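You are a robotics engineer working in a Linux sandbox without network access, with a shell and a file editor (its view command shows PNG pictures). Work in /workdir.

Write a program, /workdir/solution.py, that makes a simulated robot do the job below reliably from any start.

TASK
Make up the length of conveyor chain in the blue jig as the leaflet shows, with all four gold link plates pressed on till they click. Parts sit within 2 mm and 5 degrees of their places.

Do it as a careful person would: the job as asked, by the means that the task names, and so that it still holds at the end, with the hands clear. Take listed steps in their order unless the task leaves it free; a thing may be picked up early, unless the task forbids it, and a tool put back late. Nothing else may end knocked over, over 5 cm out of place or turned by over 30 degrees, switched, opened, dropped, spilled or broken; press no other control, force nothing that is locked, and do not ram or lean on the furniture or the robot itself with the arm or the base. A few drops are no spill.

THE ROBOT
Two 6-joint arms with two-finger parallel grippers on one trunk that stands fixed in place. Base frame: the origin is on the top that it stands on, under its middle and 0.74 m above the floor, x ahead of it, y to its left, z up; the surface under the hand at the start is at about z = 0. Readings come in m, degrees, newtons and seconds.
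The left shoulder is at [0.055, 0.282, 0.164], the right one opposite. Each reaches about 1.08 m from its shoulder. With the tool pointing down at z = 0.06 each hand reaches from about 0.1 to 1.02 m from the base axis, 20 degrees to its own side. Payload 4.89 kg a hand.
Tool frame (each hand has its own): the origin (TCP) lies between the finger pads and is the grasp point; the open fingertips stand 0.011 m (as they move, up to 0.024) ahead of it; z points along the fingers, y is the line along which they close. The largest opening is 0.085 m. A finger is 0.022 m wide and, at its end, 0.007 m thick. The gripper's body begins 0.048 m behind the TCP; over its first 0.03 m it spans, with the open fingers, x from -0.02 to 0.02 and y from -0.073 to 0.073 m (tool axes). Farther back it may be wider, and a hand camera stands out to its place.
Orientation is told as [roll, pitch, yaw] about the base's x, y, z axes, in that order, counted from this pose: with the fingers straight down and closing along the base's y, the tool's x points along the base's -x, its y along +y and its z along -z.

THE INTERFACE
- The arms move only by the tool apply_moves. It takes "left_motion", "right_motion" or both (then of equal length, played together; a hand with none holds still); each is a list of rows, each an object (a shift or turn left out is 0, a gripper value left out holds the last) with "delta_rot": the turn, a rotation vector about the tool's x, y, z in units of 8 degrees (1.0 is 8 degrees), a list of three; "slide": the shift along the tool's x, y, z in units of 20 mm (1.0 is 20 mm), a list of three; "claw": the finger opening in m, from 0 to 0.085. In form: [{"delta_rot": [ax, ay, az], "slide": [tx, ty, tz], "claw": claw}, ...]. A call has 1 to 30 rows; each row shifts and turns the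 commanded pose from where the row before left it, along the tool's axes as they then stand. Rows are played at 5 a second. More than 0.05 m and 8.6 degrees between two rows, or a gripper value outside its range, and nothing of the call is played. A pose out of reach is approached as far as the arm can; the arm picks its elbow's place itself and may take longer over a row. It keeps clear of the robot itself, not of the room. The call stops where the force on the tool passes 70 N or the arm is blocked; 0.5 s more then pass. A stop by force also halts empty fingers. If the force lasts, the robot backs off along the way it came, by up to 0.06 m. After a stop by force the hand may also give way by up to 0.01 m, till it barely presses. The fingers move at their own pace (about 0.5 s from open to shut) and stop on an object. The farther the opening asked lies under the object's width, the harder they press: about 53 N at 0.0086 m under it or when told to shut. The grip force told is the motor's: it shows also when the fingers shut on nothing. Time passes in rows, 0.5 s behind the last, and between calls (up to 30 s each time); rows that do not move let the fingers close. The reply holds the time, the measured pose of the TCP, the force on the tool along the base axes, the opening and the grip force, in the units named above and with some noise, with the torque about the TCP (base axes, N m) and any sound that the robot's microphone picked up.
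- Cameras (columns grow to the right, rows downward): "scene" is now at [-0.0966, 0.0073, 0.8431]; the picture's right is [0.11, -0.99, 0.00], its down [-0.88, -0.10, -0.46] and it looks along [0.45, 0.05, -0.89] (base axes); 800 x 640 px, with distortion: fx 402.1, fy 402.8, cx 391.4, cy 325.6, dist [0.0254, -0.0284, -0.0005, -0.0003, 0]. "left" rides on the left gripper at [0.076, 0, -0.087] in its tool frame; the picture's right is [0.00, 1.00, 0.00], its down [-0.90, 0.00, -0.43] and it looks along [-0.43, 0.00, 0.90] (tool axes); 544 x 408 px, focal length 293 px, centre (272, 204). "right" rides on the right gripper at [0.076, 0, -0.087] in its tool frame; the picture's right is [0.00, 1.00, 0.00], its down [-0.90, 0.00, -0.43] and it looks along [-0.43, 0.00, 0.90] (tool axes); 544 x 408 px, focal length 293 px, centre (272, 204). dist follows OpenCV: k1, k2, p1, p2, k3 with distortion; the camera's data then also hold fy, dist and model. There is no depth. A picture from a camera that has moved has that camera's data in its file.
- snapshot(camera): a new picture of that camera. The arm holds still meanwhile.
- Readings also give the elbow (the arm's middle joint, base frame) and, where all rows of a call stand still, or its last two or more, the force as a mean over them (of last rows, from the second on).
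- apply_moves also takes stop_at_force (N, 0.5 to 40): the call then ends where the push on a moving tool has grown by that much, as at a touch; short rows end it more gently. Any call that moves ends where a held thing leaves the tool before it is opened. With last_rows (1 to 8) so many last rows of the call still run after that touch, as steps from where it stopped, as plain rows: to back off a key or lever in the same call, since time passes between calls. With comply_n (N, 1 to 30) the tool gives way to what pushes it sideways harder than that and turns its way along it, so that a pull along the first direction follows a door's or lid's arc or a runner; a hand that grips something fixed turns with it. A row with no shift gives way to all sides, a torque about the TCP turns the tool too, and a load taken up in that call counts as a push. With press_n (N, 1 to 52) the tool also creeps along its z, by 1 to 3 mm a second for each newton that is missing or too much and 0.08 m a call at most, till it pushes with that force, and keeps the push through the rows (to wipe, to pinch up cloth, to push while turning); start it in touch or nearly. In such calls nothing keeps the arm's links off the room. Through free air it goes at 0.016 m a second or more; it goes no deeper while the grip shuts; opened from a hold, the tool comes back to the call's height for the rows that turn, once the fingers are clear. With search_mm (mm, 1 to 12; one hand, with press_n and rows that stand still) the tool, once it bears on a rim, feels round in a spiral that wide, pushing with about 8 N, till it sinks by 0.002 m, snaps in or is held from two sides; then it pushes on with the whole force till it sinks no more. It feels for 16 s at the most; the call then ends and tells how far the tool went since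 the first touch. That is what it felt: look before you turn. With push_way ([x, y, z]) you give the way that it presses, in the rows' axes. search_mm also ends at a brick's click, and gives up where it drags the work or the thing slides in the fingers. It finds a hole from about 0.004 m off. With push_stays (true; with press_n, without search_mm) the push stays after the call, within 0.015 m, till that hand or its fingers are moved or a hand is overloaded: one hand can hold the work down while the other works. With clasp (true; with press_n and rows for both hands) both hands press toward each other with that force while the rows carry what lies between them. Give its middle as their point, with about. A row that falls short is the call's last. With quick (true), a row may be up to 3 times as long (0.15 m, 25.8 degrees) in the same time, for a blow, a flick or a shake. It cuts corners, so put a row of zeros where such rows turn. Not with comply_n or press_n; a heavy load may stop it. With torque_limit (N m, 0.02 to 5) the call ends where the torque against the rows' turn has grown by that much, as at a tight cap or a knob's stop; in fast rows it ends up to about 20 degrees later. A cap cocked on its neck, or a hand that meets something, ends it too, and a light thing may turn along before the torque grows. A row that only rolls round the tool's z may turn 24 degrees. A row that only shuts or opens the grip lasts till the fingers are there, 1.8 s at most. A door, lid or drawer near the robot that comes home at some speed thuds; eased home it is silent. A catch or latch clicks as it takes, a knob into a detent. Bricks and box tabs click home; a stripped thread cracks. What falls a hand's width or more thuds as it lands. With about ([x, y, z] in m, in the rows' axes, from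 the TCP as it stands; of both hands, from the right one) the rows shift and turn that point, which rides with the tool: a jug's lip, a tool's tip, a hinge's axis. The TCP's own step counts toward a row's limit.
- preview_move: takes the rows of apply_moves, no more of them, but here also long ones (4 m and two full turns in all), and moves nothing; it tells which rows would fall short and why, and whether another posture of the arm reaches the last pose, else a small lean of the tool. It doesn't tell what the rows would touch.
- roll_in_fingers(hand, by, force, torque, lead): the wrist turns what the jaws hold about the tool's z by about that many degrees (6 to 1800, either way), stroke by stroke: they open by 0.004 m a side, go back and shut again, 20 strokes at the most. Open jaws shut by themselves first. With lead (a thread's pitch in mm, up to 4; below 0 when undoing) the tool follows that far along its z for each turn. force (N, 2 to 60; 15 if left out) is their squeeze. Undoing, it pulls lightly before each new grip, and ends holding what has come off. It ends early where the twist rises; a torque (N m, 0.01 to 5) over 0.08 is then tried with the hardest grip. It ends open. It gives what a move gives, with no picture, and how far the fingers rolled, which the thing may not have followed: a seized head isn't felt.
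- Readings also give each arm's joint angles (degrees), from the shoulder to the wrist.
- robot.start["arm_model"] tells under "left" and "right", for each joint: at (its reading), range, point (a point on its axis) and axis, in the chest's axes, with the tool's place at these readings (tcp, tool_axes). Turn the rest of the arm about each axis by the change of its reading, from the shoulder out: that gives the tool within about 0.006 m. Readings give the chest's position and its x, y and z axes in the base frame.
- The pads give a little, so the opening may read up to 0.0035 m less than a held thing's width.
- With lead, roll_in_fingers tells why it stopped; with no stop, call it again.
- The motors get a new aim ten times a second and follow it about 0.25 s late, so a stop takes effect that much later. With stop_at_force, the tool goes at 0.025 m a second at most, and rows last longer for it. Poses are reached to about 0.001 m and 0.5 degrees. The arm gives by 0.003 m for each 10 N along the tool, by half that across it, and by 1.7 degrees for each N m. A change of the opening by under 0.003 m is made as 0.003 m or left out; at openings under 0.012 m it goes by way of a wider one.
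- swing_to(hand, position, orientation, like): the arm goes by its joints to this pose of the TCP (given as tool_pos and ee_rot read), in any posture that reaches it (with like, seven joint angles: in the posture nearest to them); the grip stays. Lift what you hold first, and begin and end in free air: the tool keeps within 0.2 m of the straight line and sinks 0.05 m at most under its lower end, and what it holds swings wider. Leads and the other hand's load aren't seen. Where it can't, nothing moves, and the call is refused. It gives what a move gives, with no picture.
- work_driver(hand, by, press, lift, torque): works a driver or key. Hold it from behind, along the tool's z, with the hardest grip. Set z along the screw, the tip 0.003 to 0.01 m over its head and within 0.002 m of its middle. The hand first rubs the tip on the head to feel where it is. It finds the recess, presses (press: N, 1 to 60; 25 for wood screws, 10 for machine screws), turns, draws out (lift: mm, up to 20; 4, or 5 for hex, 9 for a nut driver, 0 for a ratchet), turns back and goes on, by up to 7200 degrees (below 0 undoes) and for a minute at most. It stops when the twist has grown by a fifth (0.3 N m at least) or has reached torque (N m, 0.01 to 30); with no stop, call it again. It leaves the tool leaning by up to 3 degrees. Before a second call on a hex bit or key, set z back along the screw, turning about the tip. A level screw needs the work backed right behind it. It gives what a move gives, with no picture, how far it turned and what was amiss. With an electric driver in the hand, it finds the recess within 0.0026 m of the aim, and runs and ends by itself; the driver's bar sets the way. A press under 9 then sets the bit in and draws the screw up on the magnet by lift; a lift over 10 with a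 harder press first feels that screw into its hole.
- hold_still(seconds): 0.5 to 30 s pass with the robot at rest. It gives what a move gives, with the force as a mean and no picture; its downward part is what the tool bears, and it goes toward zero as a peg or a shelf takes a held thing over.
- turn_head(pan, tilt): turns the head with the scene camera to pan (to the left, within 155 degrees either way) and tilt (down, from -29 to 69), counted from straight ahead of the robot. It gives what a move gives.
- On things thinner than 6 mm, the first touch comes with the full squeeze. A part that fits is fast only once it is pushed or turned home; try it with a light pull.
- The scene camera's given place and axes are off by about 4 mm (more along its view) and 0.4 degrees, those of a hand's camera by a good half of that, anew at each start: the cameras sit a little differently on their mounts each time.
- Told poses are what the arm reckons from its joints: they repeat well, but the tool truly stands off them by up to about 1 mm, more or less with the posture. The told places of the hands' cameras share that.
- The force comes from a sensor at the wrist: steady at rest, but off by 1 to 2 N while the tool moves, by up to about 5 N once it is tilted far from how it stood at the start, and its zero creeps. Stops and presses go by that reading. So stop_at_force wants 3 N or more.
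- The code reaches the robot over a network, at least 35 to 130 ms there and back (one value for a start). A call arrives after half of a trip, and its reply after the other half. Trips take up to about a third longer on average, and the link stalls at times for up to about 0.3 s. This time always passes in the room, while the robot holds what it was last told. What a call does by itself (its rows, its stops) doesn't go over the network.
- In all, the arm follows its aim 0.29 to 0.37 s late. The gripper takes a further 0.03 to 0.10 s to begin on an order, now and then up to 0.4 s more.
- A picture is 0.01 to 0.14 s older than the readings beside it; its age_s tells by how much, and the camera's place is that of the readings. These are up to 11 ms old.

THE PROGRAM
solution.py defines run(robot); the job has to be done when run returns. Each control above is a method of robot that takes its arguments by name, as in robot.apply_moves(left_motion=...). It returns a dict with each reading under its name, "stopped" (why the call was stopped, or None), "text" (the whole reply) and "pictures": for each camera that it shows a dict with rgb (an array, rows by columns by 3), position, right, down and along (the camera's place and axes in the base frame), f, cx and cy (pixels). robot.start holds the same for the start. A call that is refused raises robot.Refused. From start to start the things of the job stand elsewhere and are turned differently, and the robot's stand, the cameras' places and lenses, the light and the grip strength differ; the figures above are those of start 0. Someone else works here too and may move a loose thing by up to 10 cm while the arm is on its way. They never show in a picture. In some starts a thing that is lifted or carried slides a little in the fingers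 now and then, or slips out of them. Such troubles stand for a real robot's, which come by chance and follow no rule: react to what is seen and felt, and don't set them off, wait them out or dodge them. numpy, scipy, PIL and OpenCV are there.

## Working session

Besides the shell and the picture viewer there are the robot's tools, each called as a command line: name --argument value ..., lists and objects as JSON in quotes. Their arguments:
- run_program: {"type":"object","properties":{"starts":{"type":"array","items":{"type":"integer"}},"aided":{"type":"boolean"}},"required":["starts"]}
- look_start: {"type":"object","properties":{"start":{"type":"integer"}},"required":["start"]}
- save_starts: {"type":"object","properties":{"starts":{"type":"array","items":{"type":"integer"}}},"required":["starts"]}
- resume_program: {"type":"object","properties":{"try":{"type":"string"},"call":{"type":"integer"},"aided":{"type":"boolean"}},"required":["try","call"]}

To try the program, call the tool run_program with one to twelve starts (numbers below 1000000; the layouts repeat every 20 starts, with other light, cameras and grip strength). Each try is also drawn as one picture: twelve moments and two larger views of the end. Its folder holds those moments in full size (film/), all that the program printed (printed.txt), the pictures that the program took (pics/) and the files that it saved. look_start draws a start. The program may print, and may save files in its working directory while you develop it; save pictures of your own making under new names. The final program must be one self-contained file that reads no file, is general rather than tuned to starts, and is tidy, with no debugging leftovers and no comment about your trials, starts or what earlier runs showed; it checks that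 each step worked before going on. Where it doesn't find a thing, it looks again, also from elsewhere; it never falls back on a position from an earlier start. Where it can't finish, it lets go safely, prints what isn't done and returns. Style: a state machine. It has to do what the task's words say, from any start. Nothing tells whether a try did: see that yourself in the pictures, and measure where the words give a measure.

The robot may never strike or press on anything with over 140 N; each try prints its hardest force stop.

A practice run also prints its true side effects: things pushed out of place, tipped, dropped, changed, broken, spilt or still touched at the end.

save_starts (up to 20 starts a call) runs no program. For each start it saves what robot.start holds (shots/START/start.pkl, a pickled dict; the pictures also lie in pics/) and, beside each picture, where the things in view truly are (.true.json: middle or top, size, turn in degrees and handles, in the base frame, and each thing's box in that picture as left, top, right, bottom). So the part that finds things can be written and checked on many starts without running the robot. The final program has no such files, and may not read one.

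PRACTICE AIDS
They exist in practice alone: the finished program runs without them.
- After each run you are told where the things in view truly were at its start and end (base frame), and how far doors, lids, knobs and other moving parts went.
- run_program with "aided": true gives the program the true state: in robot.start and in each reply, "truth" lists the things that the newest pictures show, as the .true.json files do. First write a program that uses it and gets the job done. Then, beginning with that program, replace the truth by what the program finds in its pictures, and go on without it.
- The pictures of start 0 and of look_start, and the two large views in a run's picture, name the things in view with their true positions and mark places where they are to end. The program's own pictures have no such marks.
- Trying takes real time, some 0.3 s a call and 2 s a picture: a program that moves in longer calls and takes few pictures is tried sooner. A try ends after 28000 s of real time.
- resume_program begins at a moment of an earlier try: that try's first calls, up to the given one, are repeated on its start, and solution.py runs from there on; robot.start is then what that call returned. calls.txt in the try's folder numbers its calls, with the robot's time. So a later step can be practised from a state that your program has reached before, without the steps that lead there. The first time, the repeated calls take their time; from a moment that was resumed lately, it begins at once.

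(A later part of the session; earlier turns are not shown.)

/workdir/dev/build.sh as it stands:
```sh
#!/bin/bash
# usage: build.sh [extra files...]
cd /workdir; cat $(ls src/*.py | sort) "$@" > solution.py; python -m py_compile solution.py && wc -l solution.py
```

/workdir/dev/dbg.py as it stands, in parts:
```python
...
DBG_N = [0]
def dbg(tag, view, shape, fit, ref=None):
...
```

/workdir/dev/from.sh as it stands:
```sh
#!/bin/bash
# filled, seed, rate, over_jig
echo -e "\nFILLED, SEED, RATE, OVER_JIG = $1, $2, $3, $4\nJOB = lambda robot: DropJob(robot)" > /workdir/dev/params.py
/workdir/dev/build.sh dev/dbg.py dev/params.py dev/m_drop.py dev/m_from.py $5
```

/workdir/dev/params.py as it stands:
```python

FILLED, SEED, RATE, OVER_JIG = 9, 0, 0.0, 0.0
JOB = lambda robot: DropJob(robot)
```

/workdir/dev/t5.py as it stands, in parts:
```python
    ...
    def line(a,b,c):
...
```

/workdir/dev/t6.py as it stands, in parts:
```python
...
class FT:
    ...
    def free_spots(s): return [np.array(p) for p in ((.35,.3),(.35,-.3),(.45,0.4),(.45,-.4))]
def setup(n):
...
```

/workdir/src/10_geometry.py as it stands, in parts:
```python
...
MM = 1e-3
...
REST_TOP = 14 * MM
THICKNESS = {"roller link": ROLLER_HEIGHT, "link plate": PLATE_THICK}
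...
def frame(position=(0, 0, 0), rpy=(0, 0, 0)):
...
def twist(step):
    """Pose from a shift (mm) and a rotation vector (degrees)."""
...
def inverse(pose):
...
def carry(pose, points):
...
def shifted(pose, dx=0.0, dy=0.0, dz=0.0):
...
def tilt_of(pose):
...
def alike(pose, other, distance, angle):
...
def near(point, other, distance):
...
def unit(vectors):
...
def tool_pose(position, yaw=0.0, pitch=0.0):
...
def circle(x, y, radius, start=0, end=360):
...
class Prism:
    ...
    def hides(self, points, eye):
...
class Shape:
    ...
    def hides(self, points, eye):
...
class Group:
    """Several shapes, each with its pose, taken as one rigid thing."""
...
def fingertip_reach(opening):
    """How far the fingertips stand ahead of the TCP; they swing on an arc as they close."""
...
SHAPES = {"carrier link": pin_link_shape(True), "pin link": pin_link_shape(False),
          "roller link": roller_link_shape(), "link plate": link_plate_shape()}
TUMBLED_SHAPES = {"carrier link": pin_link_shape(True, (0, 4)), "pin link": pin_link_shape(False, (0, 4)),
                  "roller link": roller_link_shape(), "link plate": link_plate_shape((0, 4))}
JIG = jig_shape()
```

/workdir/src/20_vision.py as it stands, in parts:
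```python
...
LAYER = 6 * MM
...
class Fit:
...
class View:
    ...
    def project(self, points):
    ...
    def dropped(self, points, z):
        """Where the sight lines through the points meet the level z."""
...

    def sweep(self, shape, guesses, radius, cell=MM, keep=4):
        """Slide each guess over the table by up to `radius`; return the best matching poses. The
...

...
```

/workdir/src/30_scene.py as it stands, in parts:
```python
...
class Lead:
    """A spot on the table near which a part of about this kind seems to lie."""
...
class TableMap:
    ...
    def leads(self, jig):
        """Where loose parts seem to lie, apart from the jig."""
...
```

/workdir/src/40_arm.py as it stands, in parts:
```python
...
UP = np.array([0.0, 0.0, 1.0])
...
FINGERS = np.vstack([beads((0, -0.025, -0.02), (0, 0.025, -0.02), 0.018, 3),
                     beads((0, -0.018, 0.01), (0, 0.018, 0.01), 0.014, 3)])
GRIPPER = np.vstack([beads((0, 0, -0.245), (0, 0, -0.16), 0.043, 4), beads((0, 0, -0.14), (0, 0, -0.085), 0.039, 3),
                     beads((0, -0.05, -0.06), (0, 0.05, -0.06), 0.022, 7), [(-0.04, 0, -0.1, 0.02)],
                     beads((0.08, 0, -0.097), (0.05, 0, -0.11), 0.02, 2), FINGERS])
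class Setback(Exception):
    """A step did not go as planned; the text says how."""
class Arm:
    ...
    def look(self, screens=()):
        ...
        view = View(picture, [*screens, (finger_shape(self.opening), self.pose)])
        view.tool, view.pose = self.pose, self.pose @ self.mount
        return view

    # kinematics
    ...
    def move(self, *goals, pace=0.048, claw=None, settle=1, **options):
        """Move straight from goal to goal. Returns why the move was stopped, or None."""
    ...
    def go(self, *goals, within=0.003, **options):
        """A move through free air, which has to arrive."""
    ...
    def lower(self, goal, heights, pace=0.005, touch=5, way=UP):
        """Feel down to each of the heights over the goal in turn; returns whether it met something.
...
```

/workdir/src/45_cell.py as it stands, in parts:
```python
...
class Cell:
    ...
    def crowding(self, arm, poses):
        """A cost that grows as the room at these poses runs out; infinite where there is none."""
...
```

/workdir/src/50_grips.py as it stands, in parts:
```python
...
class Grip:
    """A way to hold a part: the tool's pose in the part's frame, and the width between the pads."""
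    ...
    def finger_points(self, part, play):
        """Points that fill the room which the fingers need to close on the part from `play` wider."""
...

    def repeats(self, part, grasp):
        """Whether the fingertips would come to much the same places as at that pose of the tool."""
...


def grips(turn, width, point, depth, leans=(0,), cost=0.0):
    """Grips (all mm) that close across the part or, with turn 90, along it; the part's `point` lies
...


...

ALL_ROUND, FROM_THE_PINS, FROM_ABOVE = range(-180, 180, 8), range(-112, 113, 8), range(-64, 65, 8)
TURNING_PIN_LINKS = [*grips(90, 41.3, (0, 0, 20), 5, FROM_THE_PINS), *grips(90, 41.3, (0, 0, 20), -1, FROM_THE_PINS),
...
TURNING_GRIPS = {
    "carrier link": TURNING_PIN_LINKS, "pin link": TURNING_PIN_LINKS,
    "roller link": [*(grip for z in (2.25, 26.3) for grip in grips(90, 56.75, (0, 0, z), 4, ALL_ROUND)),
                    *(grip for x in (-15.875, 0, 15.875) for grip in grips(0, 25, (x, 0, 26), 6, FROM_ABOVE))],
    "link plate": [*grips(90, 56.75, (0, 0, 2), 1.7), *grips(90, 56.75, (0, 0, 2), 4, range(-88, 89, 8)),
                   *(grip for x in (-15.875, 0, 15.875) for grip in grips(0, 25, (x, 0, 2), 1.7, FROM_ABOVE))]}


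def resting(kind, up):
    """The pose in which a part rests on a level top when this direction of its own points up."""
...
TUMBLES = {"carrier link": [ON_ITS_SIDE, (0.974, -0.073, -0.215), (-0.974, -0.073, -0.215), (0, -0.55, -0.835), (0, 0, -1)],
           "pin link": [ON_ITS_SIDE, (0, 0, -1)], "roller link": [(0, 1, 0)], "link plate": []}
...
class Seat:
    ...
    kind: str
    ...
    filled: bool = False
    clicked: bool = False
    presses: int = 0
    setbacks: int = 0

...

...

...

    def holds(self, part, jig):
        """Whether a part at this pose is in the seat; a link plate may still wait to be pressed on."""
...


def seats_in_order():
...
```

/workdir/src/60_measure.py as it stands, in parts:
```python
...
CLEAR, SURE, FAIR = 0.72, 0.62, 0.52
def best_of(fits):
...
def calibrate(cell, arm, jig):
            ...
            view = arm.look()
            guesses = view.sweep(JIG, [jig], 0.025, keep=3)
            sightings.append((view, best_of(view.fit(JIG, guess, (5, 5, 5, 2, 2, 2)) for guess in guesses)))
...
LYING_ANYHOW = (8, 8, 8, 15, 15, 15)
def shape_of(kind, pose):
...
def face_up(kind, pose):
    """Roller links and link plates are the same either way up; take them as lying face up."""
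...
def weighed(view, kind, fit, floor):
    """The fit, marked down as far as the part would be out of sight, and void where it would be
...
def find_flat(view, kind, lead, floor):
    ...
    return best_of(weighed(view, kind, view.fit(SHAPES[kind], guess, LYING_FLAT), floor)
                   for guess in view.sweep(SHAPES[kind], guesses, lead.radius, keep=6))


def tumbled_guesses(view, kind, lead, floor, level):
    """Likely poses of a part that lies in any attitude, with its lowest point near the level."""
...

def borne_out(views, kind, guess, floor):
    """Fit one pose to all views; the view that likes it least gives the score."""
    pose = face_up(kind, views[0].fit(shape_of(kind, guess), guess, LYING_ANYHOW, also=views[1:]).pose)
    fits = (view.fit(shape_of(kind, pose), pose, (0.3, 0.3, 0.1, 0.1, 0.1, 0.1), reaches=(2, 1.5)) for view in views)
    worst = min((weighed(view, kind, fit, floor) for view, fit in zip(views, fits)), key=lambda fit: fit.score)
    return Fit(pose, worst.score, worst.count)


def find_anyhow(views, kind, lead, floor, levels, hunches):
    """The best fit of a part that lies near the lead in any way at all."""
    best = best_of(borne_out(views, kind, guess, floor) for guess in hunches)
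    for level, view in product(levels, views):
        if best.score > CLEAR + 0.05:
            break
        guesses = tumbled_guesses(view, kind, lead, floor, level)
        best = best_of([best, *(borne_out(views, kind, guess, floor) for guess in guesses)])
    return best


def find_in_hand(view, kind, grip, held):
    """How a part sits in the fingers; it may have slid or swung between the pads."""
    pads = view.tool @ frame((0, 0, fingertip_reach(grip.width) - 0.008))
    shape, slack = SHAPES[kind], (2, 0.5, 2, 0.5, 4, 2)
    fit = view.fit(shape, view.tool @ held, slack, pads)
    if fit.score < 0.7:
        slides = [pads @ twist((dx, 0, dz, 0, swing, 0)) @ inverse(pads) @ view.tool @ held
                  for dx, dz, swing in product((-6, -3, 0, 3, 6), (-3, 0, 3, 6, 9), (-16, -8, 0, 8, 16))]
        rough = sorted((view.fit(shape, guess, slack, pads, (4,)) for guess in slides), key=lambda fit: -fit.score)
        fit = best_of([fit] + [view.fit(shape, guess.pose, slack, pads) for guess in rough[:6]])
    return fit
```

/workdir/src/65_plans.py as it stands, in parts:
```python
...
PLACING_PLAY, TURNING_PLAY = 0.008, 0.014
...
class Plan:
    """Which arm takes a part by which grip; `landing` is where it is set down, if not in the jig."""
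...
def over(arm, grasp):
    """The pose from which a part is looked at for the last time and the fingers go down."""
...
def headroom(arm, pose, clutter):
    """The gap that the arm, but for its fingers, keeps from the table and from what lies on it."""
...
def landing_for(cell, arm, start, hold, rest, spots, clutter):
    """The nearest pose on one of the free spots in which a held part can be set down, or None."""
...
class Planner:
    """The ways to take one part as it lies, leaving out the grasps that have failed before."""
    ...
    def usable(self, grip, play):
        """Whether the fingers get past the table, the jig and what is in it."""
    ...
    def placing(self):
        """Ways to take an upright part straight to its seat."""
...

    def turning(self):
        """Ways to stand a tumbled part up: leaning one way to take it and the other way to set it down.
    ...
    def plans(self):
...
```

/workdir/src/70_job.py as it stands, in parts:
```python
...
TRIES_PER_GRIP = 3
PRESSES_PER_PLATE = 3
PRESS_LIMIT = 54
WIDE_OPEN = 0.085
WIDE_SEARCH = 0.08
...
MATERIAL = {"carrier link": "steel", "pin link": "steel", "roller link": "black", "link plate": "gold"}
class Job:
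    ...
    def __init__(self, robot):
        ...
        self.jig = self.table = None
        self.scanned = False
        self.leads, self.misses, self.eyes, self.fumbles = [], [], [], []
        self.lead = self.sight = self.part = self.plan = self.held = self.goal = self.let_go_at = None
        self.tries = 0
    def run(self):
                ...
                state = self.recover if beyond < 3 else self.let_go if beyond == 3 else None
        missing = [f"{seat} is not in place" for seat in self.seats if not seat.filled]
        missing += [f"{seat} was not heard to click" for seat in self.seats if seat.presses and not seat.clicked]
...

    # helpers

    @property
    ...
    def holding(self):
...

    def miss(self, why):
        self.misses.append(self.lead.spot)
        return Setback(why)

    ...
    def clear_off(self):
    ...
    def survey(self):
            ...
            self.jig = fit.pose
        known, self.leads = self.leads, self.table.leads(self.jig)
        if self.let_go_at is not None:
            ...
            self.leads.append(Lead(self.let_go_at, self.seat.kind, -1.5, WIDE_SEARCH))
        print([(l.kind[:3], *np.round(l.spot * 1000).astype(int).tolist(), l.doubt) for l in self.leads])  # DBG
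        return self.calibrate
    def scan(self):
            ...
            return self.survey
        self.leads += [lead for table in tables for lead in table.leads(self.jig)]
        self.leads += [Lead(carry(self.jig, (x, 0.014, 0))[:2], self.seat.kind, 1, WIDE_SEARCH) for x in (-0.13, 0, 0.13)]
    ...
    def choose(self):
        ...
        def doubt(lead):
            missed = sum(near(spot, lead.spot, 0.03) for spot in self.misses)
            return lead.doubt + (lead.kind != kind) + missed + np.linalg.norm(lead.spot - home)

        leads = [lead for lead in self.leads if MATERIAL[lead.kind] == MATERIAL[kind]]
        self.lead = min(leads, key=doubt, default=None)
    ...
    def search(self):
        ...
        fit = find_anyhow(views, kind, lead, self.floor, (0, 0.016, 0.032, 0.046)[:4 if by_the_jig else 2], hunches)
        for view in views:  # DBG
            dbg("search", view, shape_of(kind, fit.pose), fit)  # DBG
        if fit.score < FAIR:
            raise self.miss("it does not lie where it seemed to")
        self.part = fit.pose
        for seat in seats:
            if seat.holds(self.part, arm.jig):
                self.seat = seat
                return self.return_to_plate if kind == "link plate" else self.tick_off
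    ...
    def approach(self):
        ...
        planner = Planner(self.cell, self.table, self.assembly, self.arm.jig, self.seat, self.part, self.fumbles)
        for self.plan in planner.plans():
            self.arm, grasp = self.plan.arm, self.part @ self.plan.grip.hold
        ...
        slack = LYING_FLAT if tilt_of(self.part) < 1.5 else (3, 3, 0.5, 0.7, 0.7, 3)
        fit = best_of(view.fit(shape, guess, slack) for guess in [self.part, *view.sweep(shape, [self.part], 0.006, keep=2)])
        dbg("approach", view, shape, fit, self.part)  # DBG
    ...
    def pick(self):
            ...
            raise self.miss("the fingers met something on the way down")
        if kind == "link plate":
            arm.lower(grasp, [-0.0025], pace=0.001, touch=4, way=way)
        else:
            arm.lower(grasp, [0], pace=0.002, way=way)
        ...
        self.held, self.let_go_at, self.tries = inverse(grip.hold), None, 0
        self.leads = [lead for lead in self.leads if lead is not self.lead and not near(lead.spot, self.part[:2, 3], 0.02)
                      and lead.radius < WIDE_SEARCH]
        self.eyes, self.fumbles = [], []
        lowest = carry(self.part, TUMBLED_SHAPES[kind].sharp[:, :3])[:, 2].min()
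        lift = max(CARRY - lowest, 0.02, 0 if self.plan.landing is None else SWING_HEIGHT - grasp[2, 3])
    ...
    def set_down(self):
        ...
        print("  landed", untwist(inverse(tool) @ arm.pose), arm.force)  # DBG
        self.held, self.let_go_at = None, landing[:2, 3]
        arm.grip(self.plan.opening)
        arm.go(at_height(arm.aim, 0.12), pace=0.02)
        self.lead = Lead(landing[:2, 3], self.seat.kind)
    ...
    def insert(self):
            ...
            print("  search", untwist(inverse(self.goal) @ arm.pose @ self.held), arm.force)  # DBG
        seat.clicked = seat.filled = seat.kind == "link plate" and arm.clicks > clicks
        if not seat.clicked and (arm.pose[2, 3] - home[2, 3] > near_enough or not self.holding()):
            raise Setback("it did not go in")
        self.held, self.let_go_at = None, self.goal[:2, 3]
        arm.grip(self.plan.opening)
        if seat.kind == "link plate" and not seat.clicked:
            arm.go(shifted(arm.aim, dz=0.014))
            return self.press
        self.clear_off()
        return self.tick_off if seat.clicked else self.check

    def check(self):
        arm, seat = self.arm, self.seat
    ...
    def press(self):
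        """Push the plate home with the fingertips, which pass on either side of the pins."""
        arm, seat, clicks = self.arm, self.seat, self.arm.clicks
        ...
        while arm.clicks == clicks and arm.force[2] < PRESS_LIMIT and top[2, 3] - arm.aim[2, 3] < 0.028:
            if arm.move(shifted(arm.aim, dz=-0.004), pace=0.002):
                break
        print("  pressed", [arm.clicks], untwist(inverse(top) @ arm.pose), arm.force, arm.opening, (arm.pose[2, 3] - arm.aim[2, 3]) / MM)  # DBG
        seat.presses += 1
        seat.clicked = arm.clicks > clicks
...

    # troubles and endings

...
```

View /workdir/dev/a.png

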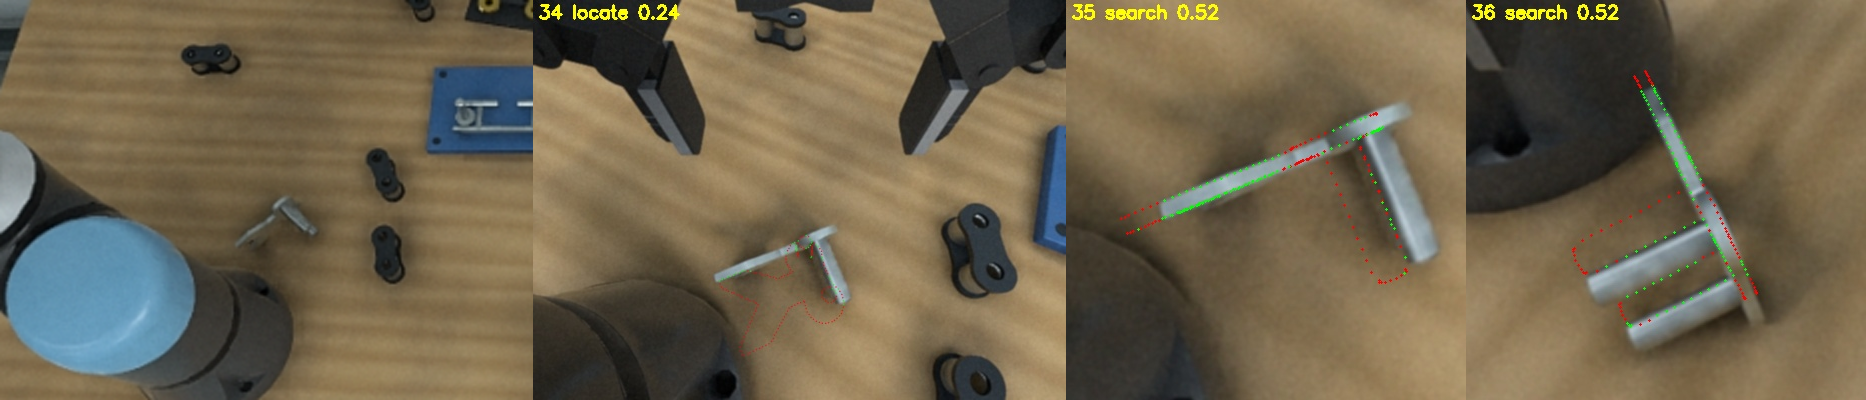

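```bash
cd /workdir; python - <<'E'
def sub(f,a,b):
    s=open(f).read(); assert s.count(a)==1,(f,a,s.count(a)); open(f,'w').write(s.replace(a,b))
def cut(f,a,b,new):
    s=open(f).read(); i=s.index(a); j=s.index(b,i) if b else len(s); open(f,'w').write(s[:i]+new+s[j:])
v='src/20_vision.py'
cut(v,'    def sweep(self',None,'''    def matcher(self, shape, middle, reach, cell):
        """A function that tells how well a pose matches as it slides over the table by up to `reach`
        cells. The picture's edges are laid flat at several levels, and each point is matched at its own."""
        span = int(np.linalg.norm(shape.sharp[:, :3], axis=1).max() * 2 / cell) + 8
        x, y = np.meshgrid(*(centre + np.arange(-reach - span, reach + span + 1) * cell for centre in middle[:2]))
        edges = cv2.GaussianBlur(self.fresh_edges, (0, 0), 0.8 * cell * self.focal[0] / np.linalg.norm(middle - self.eye))

        @cache
        def windows(level):
            pixels = self.project(np.dstack([x, y, np.full_like(x, level)])).astype(np.float32)
            flat = cv2.remap(edges, pixels, None, cv2.INTER_LINEAR).view(np.complex64)[..., 0]
            return np.lib.stride_tricks.sliding_window_view(flat, (2 * reach + 1,) * 2)

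        def match(pose):
            eye = carry(inverse(pose), self.eye)
            points, tangents = (part[::round(cell / MM)] for part in shape.edges(eye))
            seen = ~shape.hides(points, eye)
            spots, ahead = carry(pose, points[seen]), carry(pose, points[seen] + MM * tangents[seen])
            weights = -(unit(self.project(ahead) - self.project(spots)) @ (1, -1j)).astype(np.complex64) ** 2
            levels = np.round(spots[:, 2] / LAYER) * LAYER
            cells = np.round((self.dropped(spots, levels[:, None]) - middle)[:, :2] / cell).astype(int) + span
            columns, rows = np.clip(cells, 0, 2 * span).T
            return sum(np.tensordot(weights[at], windows(level)[rows[at], columns[at]], 1).real
                       for level in np.unique(levels) for at in [levels == level]) / (len(spots) + 10 * MM / cell)

        return match


def distinct(poses, distance, angle, keep):
    """The first so many of the poses that are not alike."""
    kept = []
    for pose in poses:
        if len(kept) == keep:
            break
        if not any(alike(pose, other, distance, angle) for other in kept):
            kept.append(pose)
    return kept


def sweep(views, shape, guesses, radius, keep, cell=MM):
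    """Slide each guess over the table by up to `radius`; return the poses that match the views best."""
    reach, found = int(radius / cell), []
    matchers = [view.matcher(shape, guesses[0][:3, 3], reach, cell) for view in views]
    for guess in guesses:
        match = sum(matcher(guess) for matcher in matchers)
        for _ in range(2):
            _, value, _, (column, row) = cv2.minMaxLoc(match)
            found.append((value, shifted(guess, (column - reach) * cell, (row - reach) * cell)))
            cv2.circle(match, (column, row), round(6 * MM / cell), -1.0, -1)
    found.sort(key=lambda item: -item[0])
    return distinct((pose for _, pose in found), 4 * cell, 12 * cell / MM, keep)
''')
m='src/60_measure.py'
sub(m,'view.sweep(JIG, [jig], 0.025, keep=3)','sweep([view], JIG, [jig], 0.025, 3)')
sub(m,'view.sweep(SHAPES[kind], guesses, lead.radius, keep=6))','sweep([view], SHAPES[kind], guesses, lead.radius, 6))')
cut(m,'def tumbled_guesses','def find_in_hand','''def borne_out(views, kind, guess, floor):
    """Fit one pose to all views; the view that likes it least gives the score."""
    guess = face_up(kind, guess)
    pose = views[0].fit(shape_of(kind, guess), guess, LYING_ANYHOW, reaches=(6, 4, 3, 2, 1.5), also=views[1:]).pose
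    fits = (view.fit(shape_of(kind, pose), pose, (0.3, 0.3, 0.1, 0.1, 0.1, 0.1), reaches=(1.5,)) for view in views)
    worst = min((weighed(view, kind, fit, floor) for view, fit in zip(views, fits)), key=lambda fit: fit.score)
    return Fit(face_up(kind, pose), worst.score, worst.count)


def tumbled_guesses(views, kind, lead, floor, levels):
    """Batches of poses in which a part may lie: first at rest on the table, then in any attitude
    with its lowest point near one of the levels."""
    def likely(some_views, ups, level, step):
        guesses = [frame((*lead.spot, floor + level), (0, 0, turn)) @ rest
                   for rest in [resting(kind, up) for up in ups] for turn in range(0, 360, step)]
        return sweep(some_views, TUMBLED_SHAPES[kind], guesses, lead.radius, 16, 2 * MM)

    yield likely(views, [UP, *TUMBLES[kind]], 0, 5)
    rolls = range(0, {"carrier link": 331, "pin link": 181}.get(kind, 91), 30)
    for level in levels:
        for some_views in (views, views[:1], views[1:]):
            yield likely(some_views, [frame(rpy=(roll, pitch, 0))[2, :3] for roll in rolls for pitch in (0, -24, 24, -55, 55)], level, 12)


def find_anyhow(views, kind, lead, floor, levels, hunches):
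    """The best fit of a part that lies near the lead in any way at all."""
    jolts = [twist(size * step) for step in np.diag([5, 5, 5, 8, 8, 8]) for size in (-2, -1, 1, 2)]
    best, jolted = best_of([]), []
    for guesses in chain([hunches], tumbled_guesses(views, kind, lead, floor, levels)):
        fit = best_of(borne_out(views, kind, guess, floor) for guess in guesses)
        while fit.score > 0.38 and not any(alike(fit.pose, pose, 0.002, 4) for pose in jolted):
            jolted.append(fit.pose)
            fit = best_of([fit, *(borne_out(views, kind, fit.pose @ jolt, floor) for jolt in jolts)])
        best = best_of([best, fit])
        if best.score > CLEAR:
            break
    return best


''')
g='src/50_grips.py'
cut(g,'def grips(','LEANS =','''def grips(turn, width, point, depth, leans=(0,), cost=0.0, corner=False):
    """Grips (all mm) that close across the part or, with turn 90, along it. The part's `point` lies
    `depth` behind the fingertips' middle, or behind their lower corner, and the tool leans about
    the closing line."""
    back = frame((0, 0, depth * MM - fingertip_reach(width * MM)))
    return [Grip(frame(np.multiply(point, MM), (0, lean, turn)) @ tool_pose((-0.011 * corner * np.sign(lean), 0, 0), flip) @ back,
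                 width * MM, cost + abs(lean) / 30) for lean in leans for flip in (0, 180)]


''')
sub(g,'''grips(0, 25, (x, 0, 2), 1.7, FROM_ABOVE))]}
''','''grips(0, 25, (x, 0, 0.3), 0, FROM_ABOVE, corner=True))]}
''')
sub(g,'''    "link plate": [*grips(90, 56.75, (0, 0, 2), 1.7), *grips(90, 56.75, (0, 0, 2), 4, range(-88, 89, 8)),
''','''    "link plate": [*grips(90, 56.75, (0, 0, 0.3), 0, FROM_ABOVE, corner=True), *grips(90, 56.75, (0, 0, 2), 4, range(-88, 89, 8)),
''')
sub(g,'range(-64, 65, 8)','range(-63, 64, 9)')
sub(g,'''    def repeats(self''','''    def lowest_knuckle(self, part):
        """How low the gripper comes, not counting its fingers."""
        body = GRIPPER[:-len(FINGERS)]
        return (carry(part @ self.hold, body[:, :3])[:, 2] - body[:, 3]).min()

    def repeats(self''')
sub(g,'''    clicked: bool = False
    presses: int = 0
''','')
p='src/65_plans.py'
cut(p,'    def turning(self)',None,'''    def turning(self, rests):
        """Ways to take the part and set it down in the open in one of the rests (cost, pose): the hand
        leans one way to take it and the other way to set it down."""
        kind, part, floor, spots = self.seat.kind, self.part, self.jig[2, 3], self.table.free_spots()
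        swings = []
        for grip in TURNING_GRIPS[kind]:
            if grip.lowest_knuckle(part) > floor + 0.004 and tilt_of(part @ grip.hold) > 110 and self.usable(grip, TURNING_PLAY):
                pinch = max(floor + 0.002 - grip.finger_points(part, TURNING_PLAY)[:, 2].min(), 0)
                for cost, rest in rests:
                    lean = 180 - min(tilt_of(part @ grip.hold), tilt_of(rest @ grip.hold))
                    drop = max(-grip.finger_points(rest, TURNING_PLAY)[:, 2].min(), 0)
                    if lean < 78 and grip.lowest_knuckle(rest) > 0.004 and drop < (0.012 if kind == "link plate" else 0.002):
                        swings.append((cost + lean / 20 + 0.5 * (grip.width > 0.05) + 200 * (drop + pinch), grip, rest))
        swings.sort(key=lambda swing: swing[0])
        for (least, most), (cost, grip, rest), arm in product(((0, 2), (2, np.inf)), swings, self.cell.arms):
            grasp = part @ grip.hold
            if headroom(arm, grasp, self.clutter) > 0.004 and least <= self.cell.crowding(arm, [over(arm, grasp), grasp]) < most:
                landing = landing_for(self.cell, arm, grasp, grip.hold, rest, spots, self.clutter)
                if landing is not None:
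                    yield Plan(cost, arm, grip, landing)

    def to_seat(self):
        """Straight to the seat, or else stood up first; where one swing won't do for that, the part
        is laid on its side or just brought out into the open."""
        kind, up = self.seat.kind, self.part[2, :3]
        rests = [(0, resting(kind, UP))] + [(0, resting(kind, -UP))] * (kind in THICKNESS) + [(20, resting(kind, up))]
        rests += [(20 if up @ side > 0.8 else 10, resting(kind, side)) for side in TUMBLES[kind][:1]]
        return chain(self.placing(), islice(self.turning(rests), 16))

    def to_overturn(self):
        """Swing a link plate past the upright and let it tip onto its other face; one that does not
        lie flat on the table, with room round it, is brought out into the open first."""
        rests = [(20, resting("link plate", UP))]
        if self.part[2, 3] < 0.004 and tilt_of(self.part) < 5:
            rests += [((140 - tilt) / 6, resting("link plate", frame(rpy=(0, tilt, turn))[:3, 2]))
                      for tilt in range(106, 137, 5) for turn in range(0, 360, 90)]
        return islice(self.turning(rests), 16)
''')
j='src/70_job.py'
sub(j,'PRESSES_PER_PLATE = 3\nPRESS_LIMIT = 54\n','PRESS_LIMIT = 52\n')
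sub(j,'''        self.scanned = False
        self.leads, self.misses, self.eyes, self.fumbles = [], [], [], []
''','''        self.scanned = self.wrong_way_up = False
        self.leads, self.hunches, self.known, self.misses, self.eyes, self.fumbles = [], [], [], [], [], []
''')
cut(j,'        missing = [f"{seat} is','\n    # helpers','''        missing = [str(seat) for seat in self.seats if not seat.filled]
        print("Not done: " + ", ".join(missing) if missing else "The chain is made up, with all four plates clicked on.")
''')
sub(j,'''    def miss(self, why):
        self.misses.append(self.lead.spot)
''','''    def miss(self, why, weight=0.5):
        """A setback that counts against the lead in hand."""
        self.misses.append((self.lead.spot, weight))
''')
cut(j,'        known, self.leads = self.leads','        print([(l.kind','''        self.leads, self.hunches = self.table.leads(self.jig), []
        if self.let_go_at is not None:
            kind = self.seat.kind
            self.hunches = [Lead(lead.spot, kind, -2 if MATERIAL[lead.kind] == MATERIAL[kind] else -0.5) for lead in self.leads
                            if near(lead.spot, self.let_go_at, 0.2) and not any(near(lead.spot, spot, 0.015) for spot in self.known)]
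            self.hunches.append(Lead(self.let_go_at, kind, -1.5, WIDE_SEARCH))
''')
s=open(j).read(); s=s.replace('l.doubt) for l in self.leads])  # DBG','l.doubt) for l in self.leads + self.hunches])  # DBG'); open(j,'w').write(s)
cut(j,'        self.leads += [lead for table','        print([(l.kind','''        self.hunches += [Lead(lead.spot, lead.kind, lead.doubt + 1) for table in tables for lead in table.leads(self.jig)]
        self.hunches += [Lead(carry(self.jig, (x, 0.014, 0))[:2], self.seat.kind, 1.5, WIDE_SEARCH) for x in (-0.13, 0, 0.13)]
''')
sub(j,'missed = sum(near(spot, lead.spot, 0.03) for spot in self.misses)','missed = sum(weight for spot, weight in self.misses if near(spot, lead.spot, 0.03))')
sub(j,'leads = [lead for lead in self.leads if MATERIAL','leads = [lead for lead in self.leads + self.hunches if MATERIAL')
sub(j,'''            raise self.miss("it does not lie where it seemed to")
        self.part = fit.pose
        for seat in seats:
            if seat.holds(self.part, arm.jig):
''','''            raise self.miss("it does not lie where it seemed to", 1)
        self.part = fit.pose
        for seat in seats:
            if seat.holds(self.part, arm.jig) and not self.wrong_way_up:
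''')
sub(j,'''        for view in views:  # DBG
''','''        dump(self, views, hunches, by_the_jig, fit)  # DBG
        for view in views:  # DBG
''')
sub(j,'for self.plan in planner.plans():','for self.plan in planner.to_overturn() if self.wrong_way_up else planner.to_seat():')
sub(j,'*view.sweep(shape, [self.part], 0.006, keep=2)]','*sweep([view], shape, [self.part], 0.006, 2)]')
sub(j,'''        if kind == "link plate":
            arm.lower(grasp, [-0.0025], pace=0.001, touch=4, way=way)
''','''        if kind == "link plate":
            arm.lower(grasp, [-0.0025 if self.part[2, 3] < REST_TOP + 0.003 else 0.0008], pace=0.001, touch=4, way=way)
''')
cut(j,'        self.leads = [lead for lead in self.leads if lead is not','        lowest = carry','''        self.leads = [lead for lead in self.leads if lead is not self.lead and not near(lead.spot, self.part[:2, 3], 0.025)]
        self.known, self.hunches, self.eyes, self.fumbles = [lead.spot for lead in self.leads], [], [], []
''')
sub(j,'''        self.held, self.let_go_at = None, landing[:2, 3]
''','''        self.held, self.let_go_at = None, landing[:2, 3]
        self.wrong_way_up &= tilt_of(landing) < 90
''')
cut(j,'        seat.clicked = seat.filled = seat.kind','    def check(self)','''        seat.filled = seat.kind == "link plate" and arm.clicks > clicks
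        if not seat.filled and (arm.pose[2, 3] - home[2, 3] > near_enough or not self.holding()):
            raise Setback("it did not go in")
        self.held, self.let_go_at = None, self.goal[:2, 3]
        arm.grip(self.plan.opening)
        if seat.kind == "link plate" and not seat.filled:
            arm.go(shifted(arm.aim, dz=0.014))
            return self.press
        self.clear_off()
        return self.tick_off if seat.filled else self.check

''')
sub(j,'''        """Push the plate home with the fingertips, which pass on either side of the pins."""''','''        """Push the plate home with the fingertips, which pass on either side of the pins. A plate clicks
        on only one way up, and its faces look alike: one that stays silent is to be turned over."""''')
sub(j,'if arm.move(shifted(arm.aim, dz=-0.004), pace=0.002):','if arm.move(shifted(arm.aim, dz=-0.003), pace=0.002):')
cut(j,'        seat.presses += 1','    # troubles and endings','''        seat.filled = arm.clicks > clicks
        self.wrong_way_up = not seat.filled
        arm.move(shifted(top, dz=0.003))
        arm.grip(0.018)
        self.clear_off()
        if not seat.filled:
            raise Setback("it has not clicked")
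        return self.tick_off

    def tick_off(self):
        self.seat.filled, self.let_go_at = True, None
        self.hunches, self.misses, self.eyes = [], [], []
        return self.choose

''')
a='src/40_arm.py'
sub(a,'''        view.tool, view.pose = self.pose, self.pose @ self.mount
''','''        view.tool, view.pose = self.pose, self.pose @ self.mount
        view.picture = picture  # DBG
''')
open('dev/dbg.py','a').write('''

def dump(job, views, hunches, by_the_jig, fit):
    import pickle
    truth = job.robot.snapshot(camera=job.arm.hand).get("truth") if "truth" in job.robot.start else None
    pickle.dump(dict(views=[(dict(v.picture), v.pose, v.tool) for v in views], jig=job.arm.jig, kind=job.seat.kind, hunches=hunches,
                     filled=[s.filled for s in job.seats], lead=(job.lead.spot, job.lead.radius), by=by_the_jig, truth=truth,
                     fit=(fit.pose, fit.score), let_go=job.let_go_at), open(f"s{DBG_N[0] + 1:03d}.pkl", "wb"))
    if truth:
        mid = carry(fit.pose, np.mean([f(TUMBLED_SHAPES[job.seat.kind].sharp[:, :3], 0) for f in (np.min, np.max)], 0))
        print("  truth", [(t["centre"], t["yaw"], t["tilt"]) for t in truth if t["name"] == job.seat.kind and near(t["centre"][:2], job.lead.spot, job.lead.radius + .03)], "fit mid", mid / MM)
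''')
E
cat > dev/t11.py <<'E'
from t6 import *
c,T=setup(5)
seat=seats_in_order()[-1]
for yaw in (0,50):
    t0=time.time()
    pl=Planner(c,FT(T),Group([(JIG,np.eye(4))]),frame((5,0,0)),seat,frame((.35,.3,0),(0,0,yaw)),[])
    for p in islice(pl.to_overturn(),6):
        print(round(p.cost,2),p.arm.hand,p.grip.width,'pick lean',round(180-tilt_of(pl.part@p.grip.hold)),'land tilt',round(tilt_of(p.landing)),'lean',round(180-tilt_of(p.landing@p.grip.hold)),'fingers low',p.grip.finger_points(p.landing,.014)[:,2].min().round(4),p.grip.finger_points(pl.part,.014)[:,2].min().round(4),round(time.time()-t0,1))
seat=seats_in_order()[0]
for up in TUMBLES['carrier link']:
  out=[]
  for yaw in range(0,360,45):
    pl=Planner(c,FT(T),Group([(JIG,np.eye(4))]),frame((5,0,0)),seat,frame((.168,.365,0),(0,0,yaw))@resting('carrier link',up),[])
    p=next(pl.to_seat(),None); out.append(p and (round(p.cost),p.arm.hand[0]))
  print(up,out)
E
cd dev; python t11.py
```

```text
7.89 right 0.025 pick lean 45 land tilt 116 lean 71 fingers low 0.0206 0.0003 0.3
8.02 right 0.025 pick lean 54 land tilt 111 lean 57 fingers low 0.0242 0.0003 0.3
8.47 right 0.025 pick lean 45 land tilt 111 lean 66 fingers low 0.0225 0.0003 0.4
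8.47 right 0.025 pick lean 45 land tilt 111 lean 66 fingers low 0.0077 0.0003 0.4
8.71 right 0.025 pick lean 54 land tilt 106 lean 52 fingers low 0.0262 0.0003 0.4
8.71 right 0.025 pick lean 54 land tilt 106 lean 52 fingers low 0.0109 0.0003 0.4
6.66 left 0.025 pick lean 63 land tilt 121 lean 58 fingers low 0.0212 0.0003 0.3
7.49 left 0.025 pick lean 63 land tilt 116 lean 53 fingers low 0.0095 0.0003 0.3
7.49 left 0.025 pick lean 63 land tilt 116 lean 53 fingers low 0.0238 0.0003 0.3
7.89 left 0.025 pick lean 45 land tilt 116 lean 71 fingers low 0.0206 0.0003 0.3
8.02 left 0.025 pick lean 54 land tilt 111 lean 57 fingers low 0.0242 0.0003 0.3
8.02 left 0.025 pick lean 54 land tilt 111 lean 57 fingers low 0.0242 0.0003 0.3
(0, 0.977, -0.215) [None, (3, 'r'), (3, 'l'), (3, 'l'), None, (21, 'r'), (21, 'r'), (23, 'l')]
(0.974, -0.073, -0.215) [(21, 'r'), None, (3, 'r'), (3, 'r'), (3, 'r'), None, None, None]
(-0.974, -0.073, -0.215) [(3, 'r'), (21, 'r'), None, (21, 'r'), None, None, (3, 'l'), (3, 'r')]
(0, -0.55, -0.835) [None, (13, 'l'), (14, 'l'), None, (22, 'r'), (21, 'r'), (21, 'r'), (23, 'l')]
(0, 0, -1) [(21, 'r'), (20, 'r'), (20, 'r'), (23, 'l'), None, None, None, None]
```

```bash
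cd /workdir; dev/from.sh 9 0 1.0 0.0
```

```text
1818 solution.py
```

resume_program --try "017_start14" --call 280 --aided true

```text
start 14: the program ran to its end; ended at 1326 s after 499 calls; force stops 1, the hardest at 70 N; side effects: none; picture: runs/024_start14/film.png
truly, at the start (base frame, m): roller link middle [0.341, 0.261, 0.014], turned -81.0 degrees; roller link middle [0.448, 0.194, 0.014], turned 10.0 degrees; roller link middle [0.333, 0.397, 0.014], turned -61.0 degrees; roller link middle [0.155, 0.29, 0.014], turned -43.0 degrees; roller link middle [0.179, 0.068, 0.014], turned -110.0 degrees; carrier link middle [0.202, -0.12, 0.02], turned 12.0 degrees; pin link middle [0.276, -0.318, 0.02], turned -145.0 degrees; carrier link middle [0.167, -0.352, 0.02], turned 70.0 degrees; pin link middle [0.431, -0.239, 0.02], turned -83.0 degrees; link plate middle [0.502, 0.057, 0.016], turned -13.0 degrees; link plate middle [0.489, 0.001, 0.016], turned -13.0 degrees; link plate middle [0.476, -0.056, 0.016], turned -13.0 degrees; link plate middle [0.462, -0.112, 0.016], turned -13.0 degrees; leaflet middle [0.688, -0.033, 0.133], turned -95.0 degrees; plate rest middle [0.482, -0.027, 0.007], turned -103.0 degrees
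truly, at the end (base frame, m): roller link middle [0.31, -0.06, 0.03], turned -91.0 degrees; roller link middle [0.31, 0.003, 0.03], turned -90.0 degrees; roller link middle [0.31, -0.187, 0.03], turned -90.0 degrees; roller link middle [0.31, -0.123, 0.03], turned -90.0 degrees; roller link middle [0.31, 0.067, 0.03], turned -90.0 degrees; carrier link middle [0.333, 0.035, 0.032], turned -91.0 degrees; pin link middle [0.31, -0.155, 0.032], turned -90.0 degrees; carrier link middle [0.333, -0.092, 0.032], turned -90.0 degrees; pin link middle [0.31, -0.029, 0.032], turned -90.0 degrees; link plate middle [0.31, -0.155, 0.047], turned 90.0 degrees; link plate middle [0.31, 0.035, 0.047], turned -91.0 degrees; link plate middle [0.31, -0.029, 0.047], turned -90.0 degrees; link plate middle [0.31, -0.091, 0.047], turned 90.0 degrees
link plate 2: it has not clicked
link plate 3: it has not clicked
link plate 3: the fingers did not get hold of it
The chain is made up, with all four plates clicked on.

[]
```

```bash
cd /workdir; sed -n '/locate link plate 2/,$p' runs/024_start14/log.txt | grep -v "^\[(" | grep -v "seat off\|seat score\|locate score 0.9\|approach score 0.9\|^\[\|LOST\|test drop\|held score\|mouth" | cut -c1-170 | sed -n 1,60p
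```

```text
  grip 0.1 right 0.023 0 None
  gripped 0.0216 45.9 [ 0.11  0.02  0.34 -0.1   0.1  -0.2 ]
  DROP link plate 2 [-521.7    48.36   80.11] 55
  grip 0.0 left 0.023 0 None
  gripped 0.0216 45.9 [ 0.08 -0.4   0.16 -0.    0.08 -0.08]
  touched [-0.11 -0.36  0.2   0.06  0.15 -0.23] [-1.3 -0.3  0.6]
  ! 764.7 [] stopped in row 3 (left hand): the force on the tool passed its limit at 70 N (the readings are from after the stop); the commanded pose is now the mea [310.7
  pressed [0] [-0.31  0.04  1.1  -0.44  0.15 -0.23] [ 1.1 -0.4  0.6] 0.0124 0.0
link plate 2: it has not clicked
  #23 locate score 0.40 n 116 at [282.   -17.6   14.32] yaw 93.6 tilt 0.0 
  truth [([0.31, 0.035, 0.047], -91.0, 0), ([0.31, -0.029, 0.047], 90.0, 180)] fit mid [309.89 -28.41  46.53]
  #24 search score 0.77 n 100 at [310.   -28.44  44.53] yaw -90.1 tilt 3.2 
  #25 search score 0.77 n 100 at [310.   -28.44  44.53] yaw -90.1 tilt 3.2 
  grip 20.2 right 0.025 3 (array([0.47, 0.26, 0.  ]), 0, 0)
  #26 approach score 0.89 n 98 at [309.92 -28.71  44.46] yaw -90.1 tilt 3.0 [ 0.28 -0.08 -0.07 -0.11  0.15  0.03]
  gripped 0.0236 45.8 [ 0.18  0.2  -0.26 -0.05 -0.09 -0.19]
  landed [-0.08 -1.2  -0.62  0.2  -0.   -0.  ] [-0.4 -0.6  0.6]
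  grip 6.7 left 0.025 63 (array([0.44, 0.38, 0.03]), 121, 58)
  gripped 0.0236 46.0 [-0.45 -0.15 -0.39 -0.01  0.11  0.16]
  landed [ 0.64  0.1  -0.42 -0.1   0.1   0.  ] [ 0.  -2.2  1.5]
  grip 0.0 left 0.023 0 None
  gripped 0.0216 46.2 [-0.25 -0.19  0.04 -0.   -0.11  0.01]
  touched [ 0.41 -0.14 -1.78  0.02 -0.1   0.26] [-0.8 -0.4  1. ]
  ! 925.6 ['snap']  [310.5 -28.8  72.9] 0.0124
  pressed [1] [ 0.51 -0.44 -0.28  0.02 -0.1   0.36] [-5.1  5.3 28.5] 0.0124 10.500000000000023
  grip 0.2 left 0.023 0 None
  gripped 0.0216 45.9 [-0.57  0.17  0.23  0.   -0.   -0.19]
  DROP link plate 3 [-519.49   48.55   80.24] 56
  grip 0.1 left 0.023 0 None
  gripped 0.0216 45.3 [-0.42  0.03 -0.06  0.1  -0.02  0.11]
  touched [-0.41 -0.24 -0.04 -0.17 -0.07 -0.24] [-0.5 -1.   0.8]
  pressed [1] [-1.01  0.66 -0.05 -0.37 -0.17 -0.14] [-6.7  9.2 56. ] 0.0121 24.00000000000002
  ! 1022.9 [] stopped in row 2 (left hand): the held thing left the tool; the commanded pose is now the measured one [309.5 -91.7  75.5] 0.0101
link plate 3: it has not clicked
  #39 locate score 0.49 n 116 at [280.23 -64.79  14.29] yaw 90.4 tilt 0.0 
  truth [([0.31, -0.029, 0.047], -90.0, 0), ([0.31, -0.092, 0.047], -90.0, 180)] fit mid [309.97 -92.4   46.72]
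  #40 search score 0.83 n 99 at [310.04 -92.41  44.72] yaw -90.1 tilt 2.2 
  #41 search score 0.83 n 99 at [310.04 -92.41  44.72] yaw -90.1 tilt 2.2 
  grip 20.1 right 0.025 2 (array([ 0.5 , -0.36,  0.  ]), 0, 0)
  gripped 0.0 33.0 [ 0.51  0.07 -7.06 -0.09 -0.54  0.1 ]
link plate 3: the fingers did not get hold of it
  #43 locate score 0.25 n 33 at [294.35 -68.37  14.33] yaw 94.9 tilt 0.0 
  truth [([0.31, -0.029, 0.047], -90.0, 0), ([0.31, -0.092, 0.047], -89.0, 180)] fit mid [309.88 -91.42  46.76]
  #44 search score 0.90 n 99 at [309.89 -91.41  44.76] yaw -89.5 tilt 0.3 
  #45 search score 0.90 n 99 at [309.89 -91.41  44.76] yaw -89.5 tilt 0.3 
  grip 20.0 right 0.025 0 (array([ 0.51, -0.36,  0.  ]), 0, 0)
  #46 approach score 0.88 n 99 at [309.34 -91.47  44.87] yaw -89.4 tilt 0.3 [ 0.06 -0.54  0.11  0.   -0.02  0.05]
  gripped 0.0216 46.3 [ 0.09  0.03 -0.66  0.07 -0.18  0.28]
  landed [-0.4   0.7  -0.82  0.2  -0.4   0.1 ] [ 0.2 -0.6  0.2]
  grip 6.7 right 0.025 63 (array([ 0.51, -0.36,  0.03]), 121, 58)
  gripped 0.0236 45.9 [-0.12 -0.35 -0.01 -0.09 -0.28  0.1 ]
  landed [ 0.42 -0.3   0.62 -0.23 -0.2   0.1 ] [0.3 0.5 0.9]
  grip 0.1 right 0.023 0 None
  gripped 0.0216 46.1 [ 0.24  0.34  0.12 -0.    0.1  -0.11]
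  touched [-0.47  0.04 -1.5   0.16  0.05  0.14] [0.9 0.1 1. ]
  ! 1217.8 ['snap']  [310.7 -91.8  73.2] 0.0121
  pressed [2] [-0.16 -0.37 -0.2   0.06  0.15  0.14] [-3.7 -3.  23.2] 0.0121 7.700000000000013
  grip 0.2 right 0.023 0 None
  gripped 0.0236 45.5 [-0.57 -0.92  0.18 -0.19  0.3   0.04]
  DROP link plate 4 [398.34  77.09  79.53] 41
```

```bash
cd /workdir; ls; ls src dev runs; wc -l src/*.py; cat dev/build.sh dev/drop.sh dev/from.sh
```

```text
__pycache__
dev
pics
runs
shots
solution.py
src
start0
dev:
a.png
b.png
ba_jig.pkl
ba_jig.py
ba_parts.py
base.py
build.sh
c.png
core.py
dbg.py
dm.py
drop.sh
edge.py
from.sh
geo.py
he.pkl
he.py
m0.png
m1.png
m2.png
m_d.py
m_drop.py
m_from.py
m_p.py
m_probe.py
m_r.py
m_survey.py
m_x.py
mont.py
o1.txt
o2.txt
params.py
show.py
st.py
t1.py
t10.py
t11.py
t2.py
t3.py
t4.py
t5.py
t6.py
t7.py
t8.py
t9.py

runs:
002_start0
003_start20
004_start0
005_start1
005_start2
005_start3
005_start4
006_start0
007_start0
008_start1
008_start2
008_start3
008_start4
009_start4
010_start4
011_start1
011_start3
011_start4
012_start1
012_start3
012_start4
013_start4
014_start4
015_start4
016_start4
017_start10
017_start14
017_start4
018_start10
019_start10
020_start0
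020_start5
021_start0
022_start0
023_start0
024_start14

src:
10_geometry.py
20_vision.py
30_scene.py
40_arm.py
45_cell.py
50_grips.py
60_measure.py
65_plans.py
70_job.py
  275 src/10_geometry.py
  195 src/20_vision.py
  142 src/30_scene.py
  239 src/40_arm.py
  109 src/45_cell.py
  105 src/50_grips.py
  142 src/60_measure.py
  113 src/65_plans.py
  399 src/70_job.py
 1719 total
#!/bin/bash
# usage: build.sh [extra files...]
cd /workdir; cat $(ls src/*.py | sort) "$@" > solution.py; python -m py_compile solution.py && wc -l solution.py
#!/bin/bash
echo -e "\nSEED, RATE, OVER_JIG = $1, $2, $3" > /workdir/dev/params.py
/workdir/dev/build.sh dev/dbg.py dev/params.py dev/m_drop.py
#!/bin/bash
# filled, seed, rate, over_jig
echo -e "\nFILLED, SEED, RATE, OVER_JIG = $1, $2, $3, $4\nJOB = lambda robot: DropJob(robot)" > /workdir/dev/params.py
/workdir/dev/build.sh dev/dbg.py dev/params.py dev/m_drop.py dev/m_from.py $5
```

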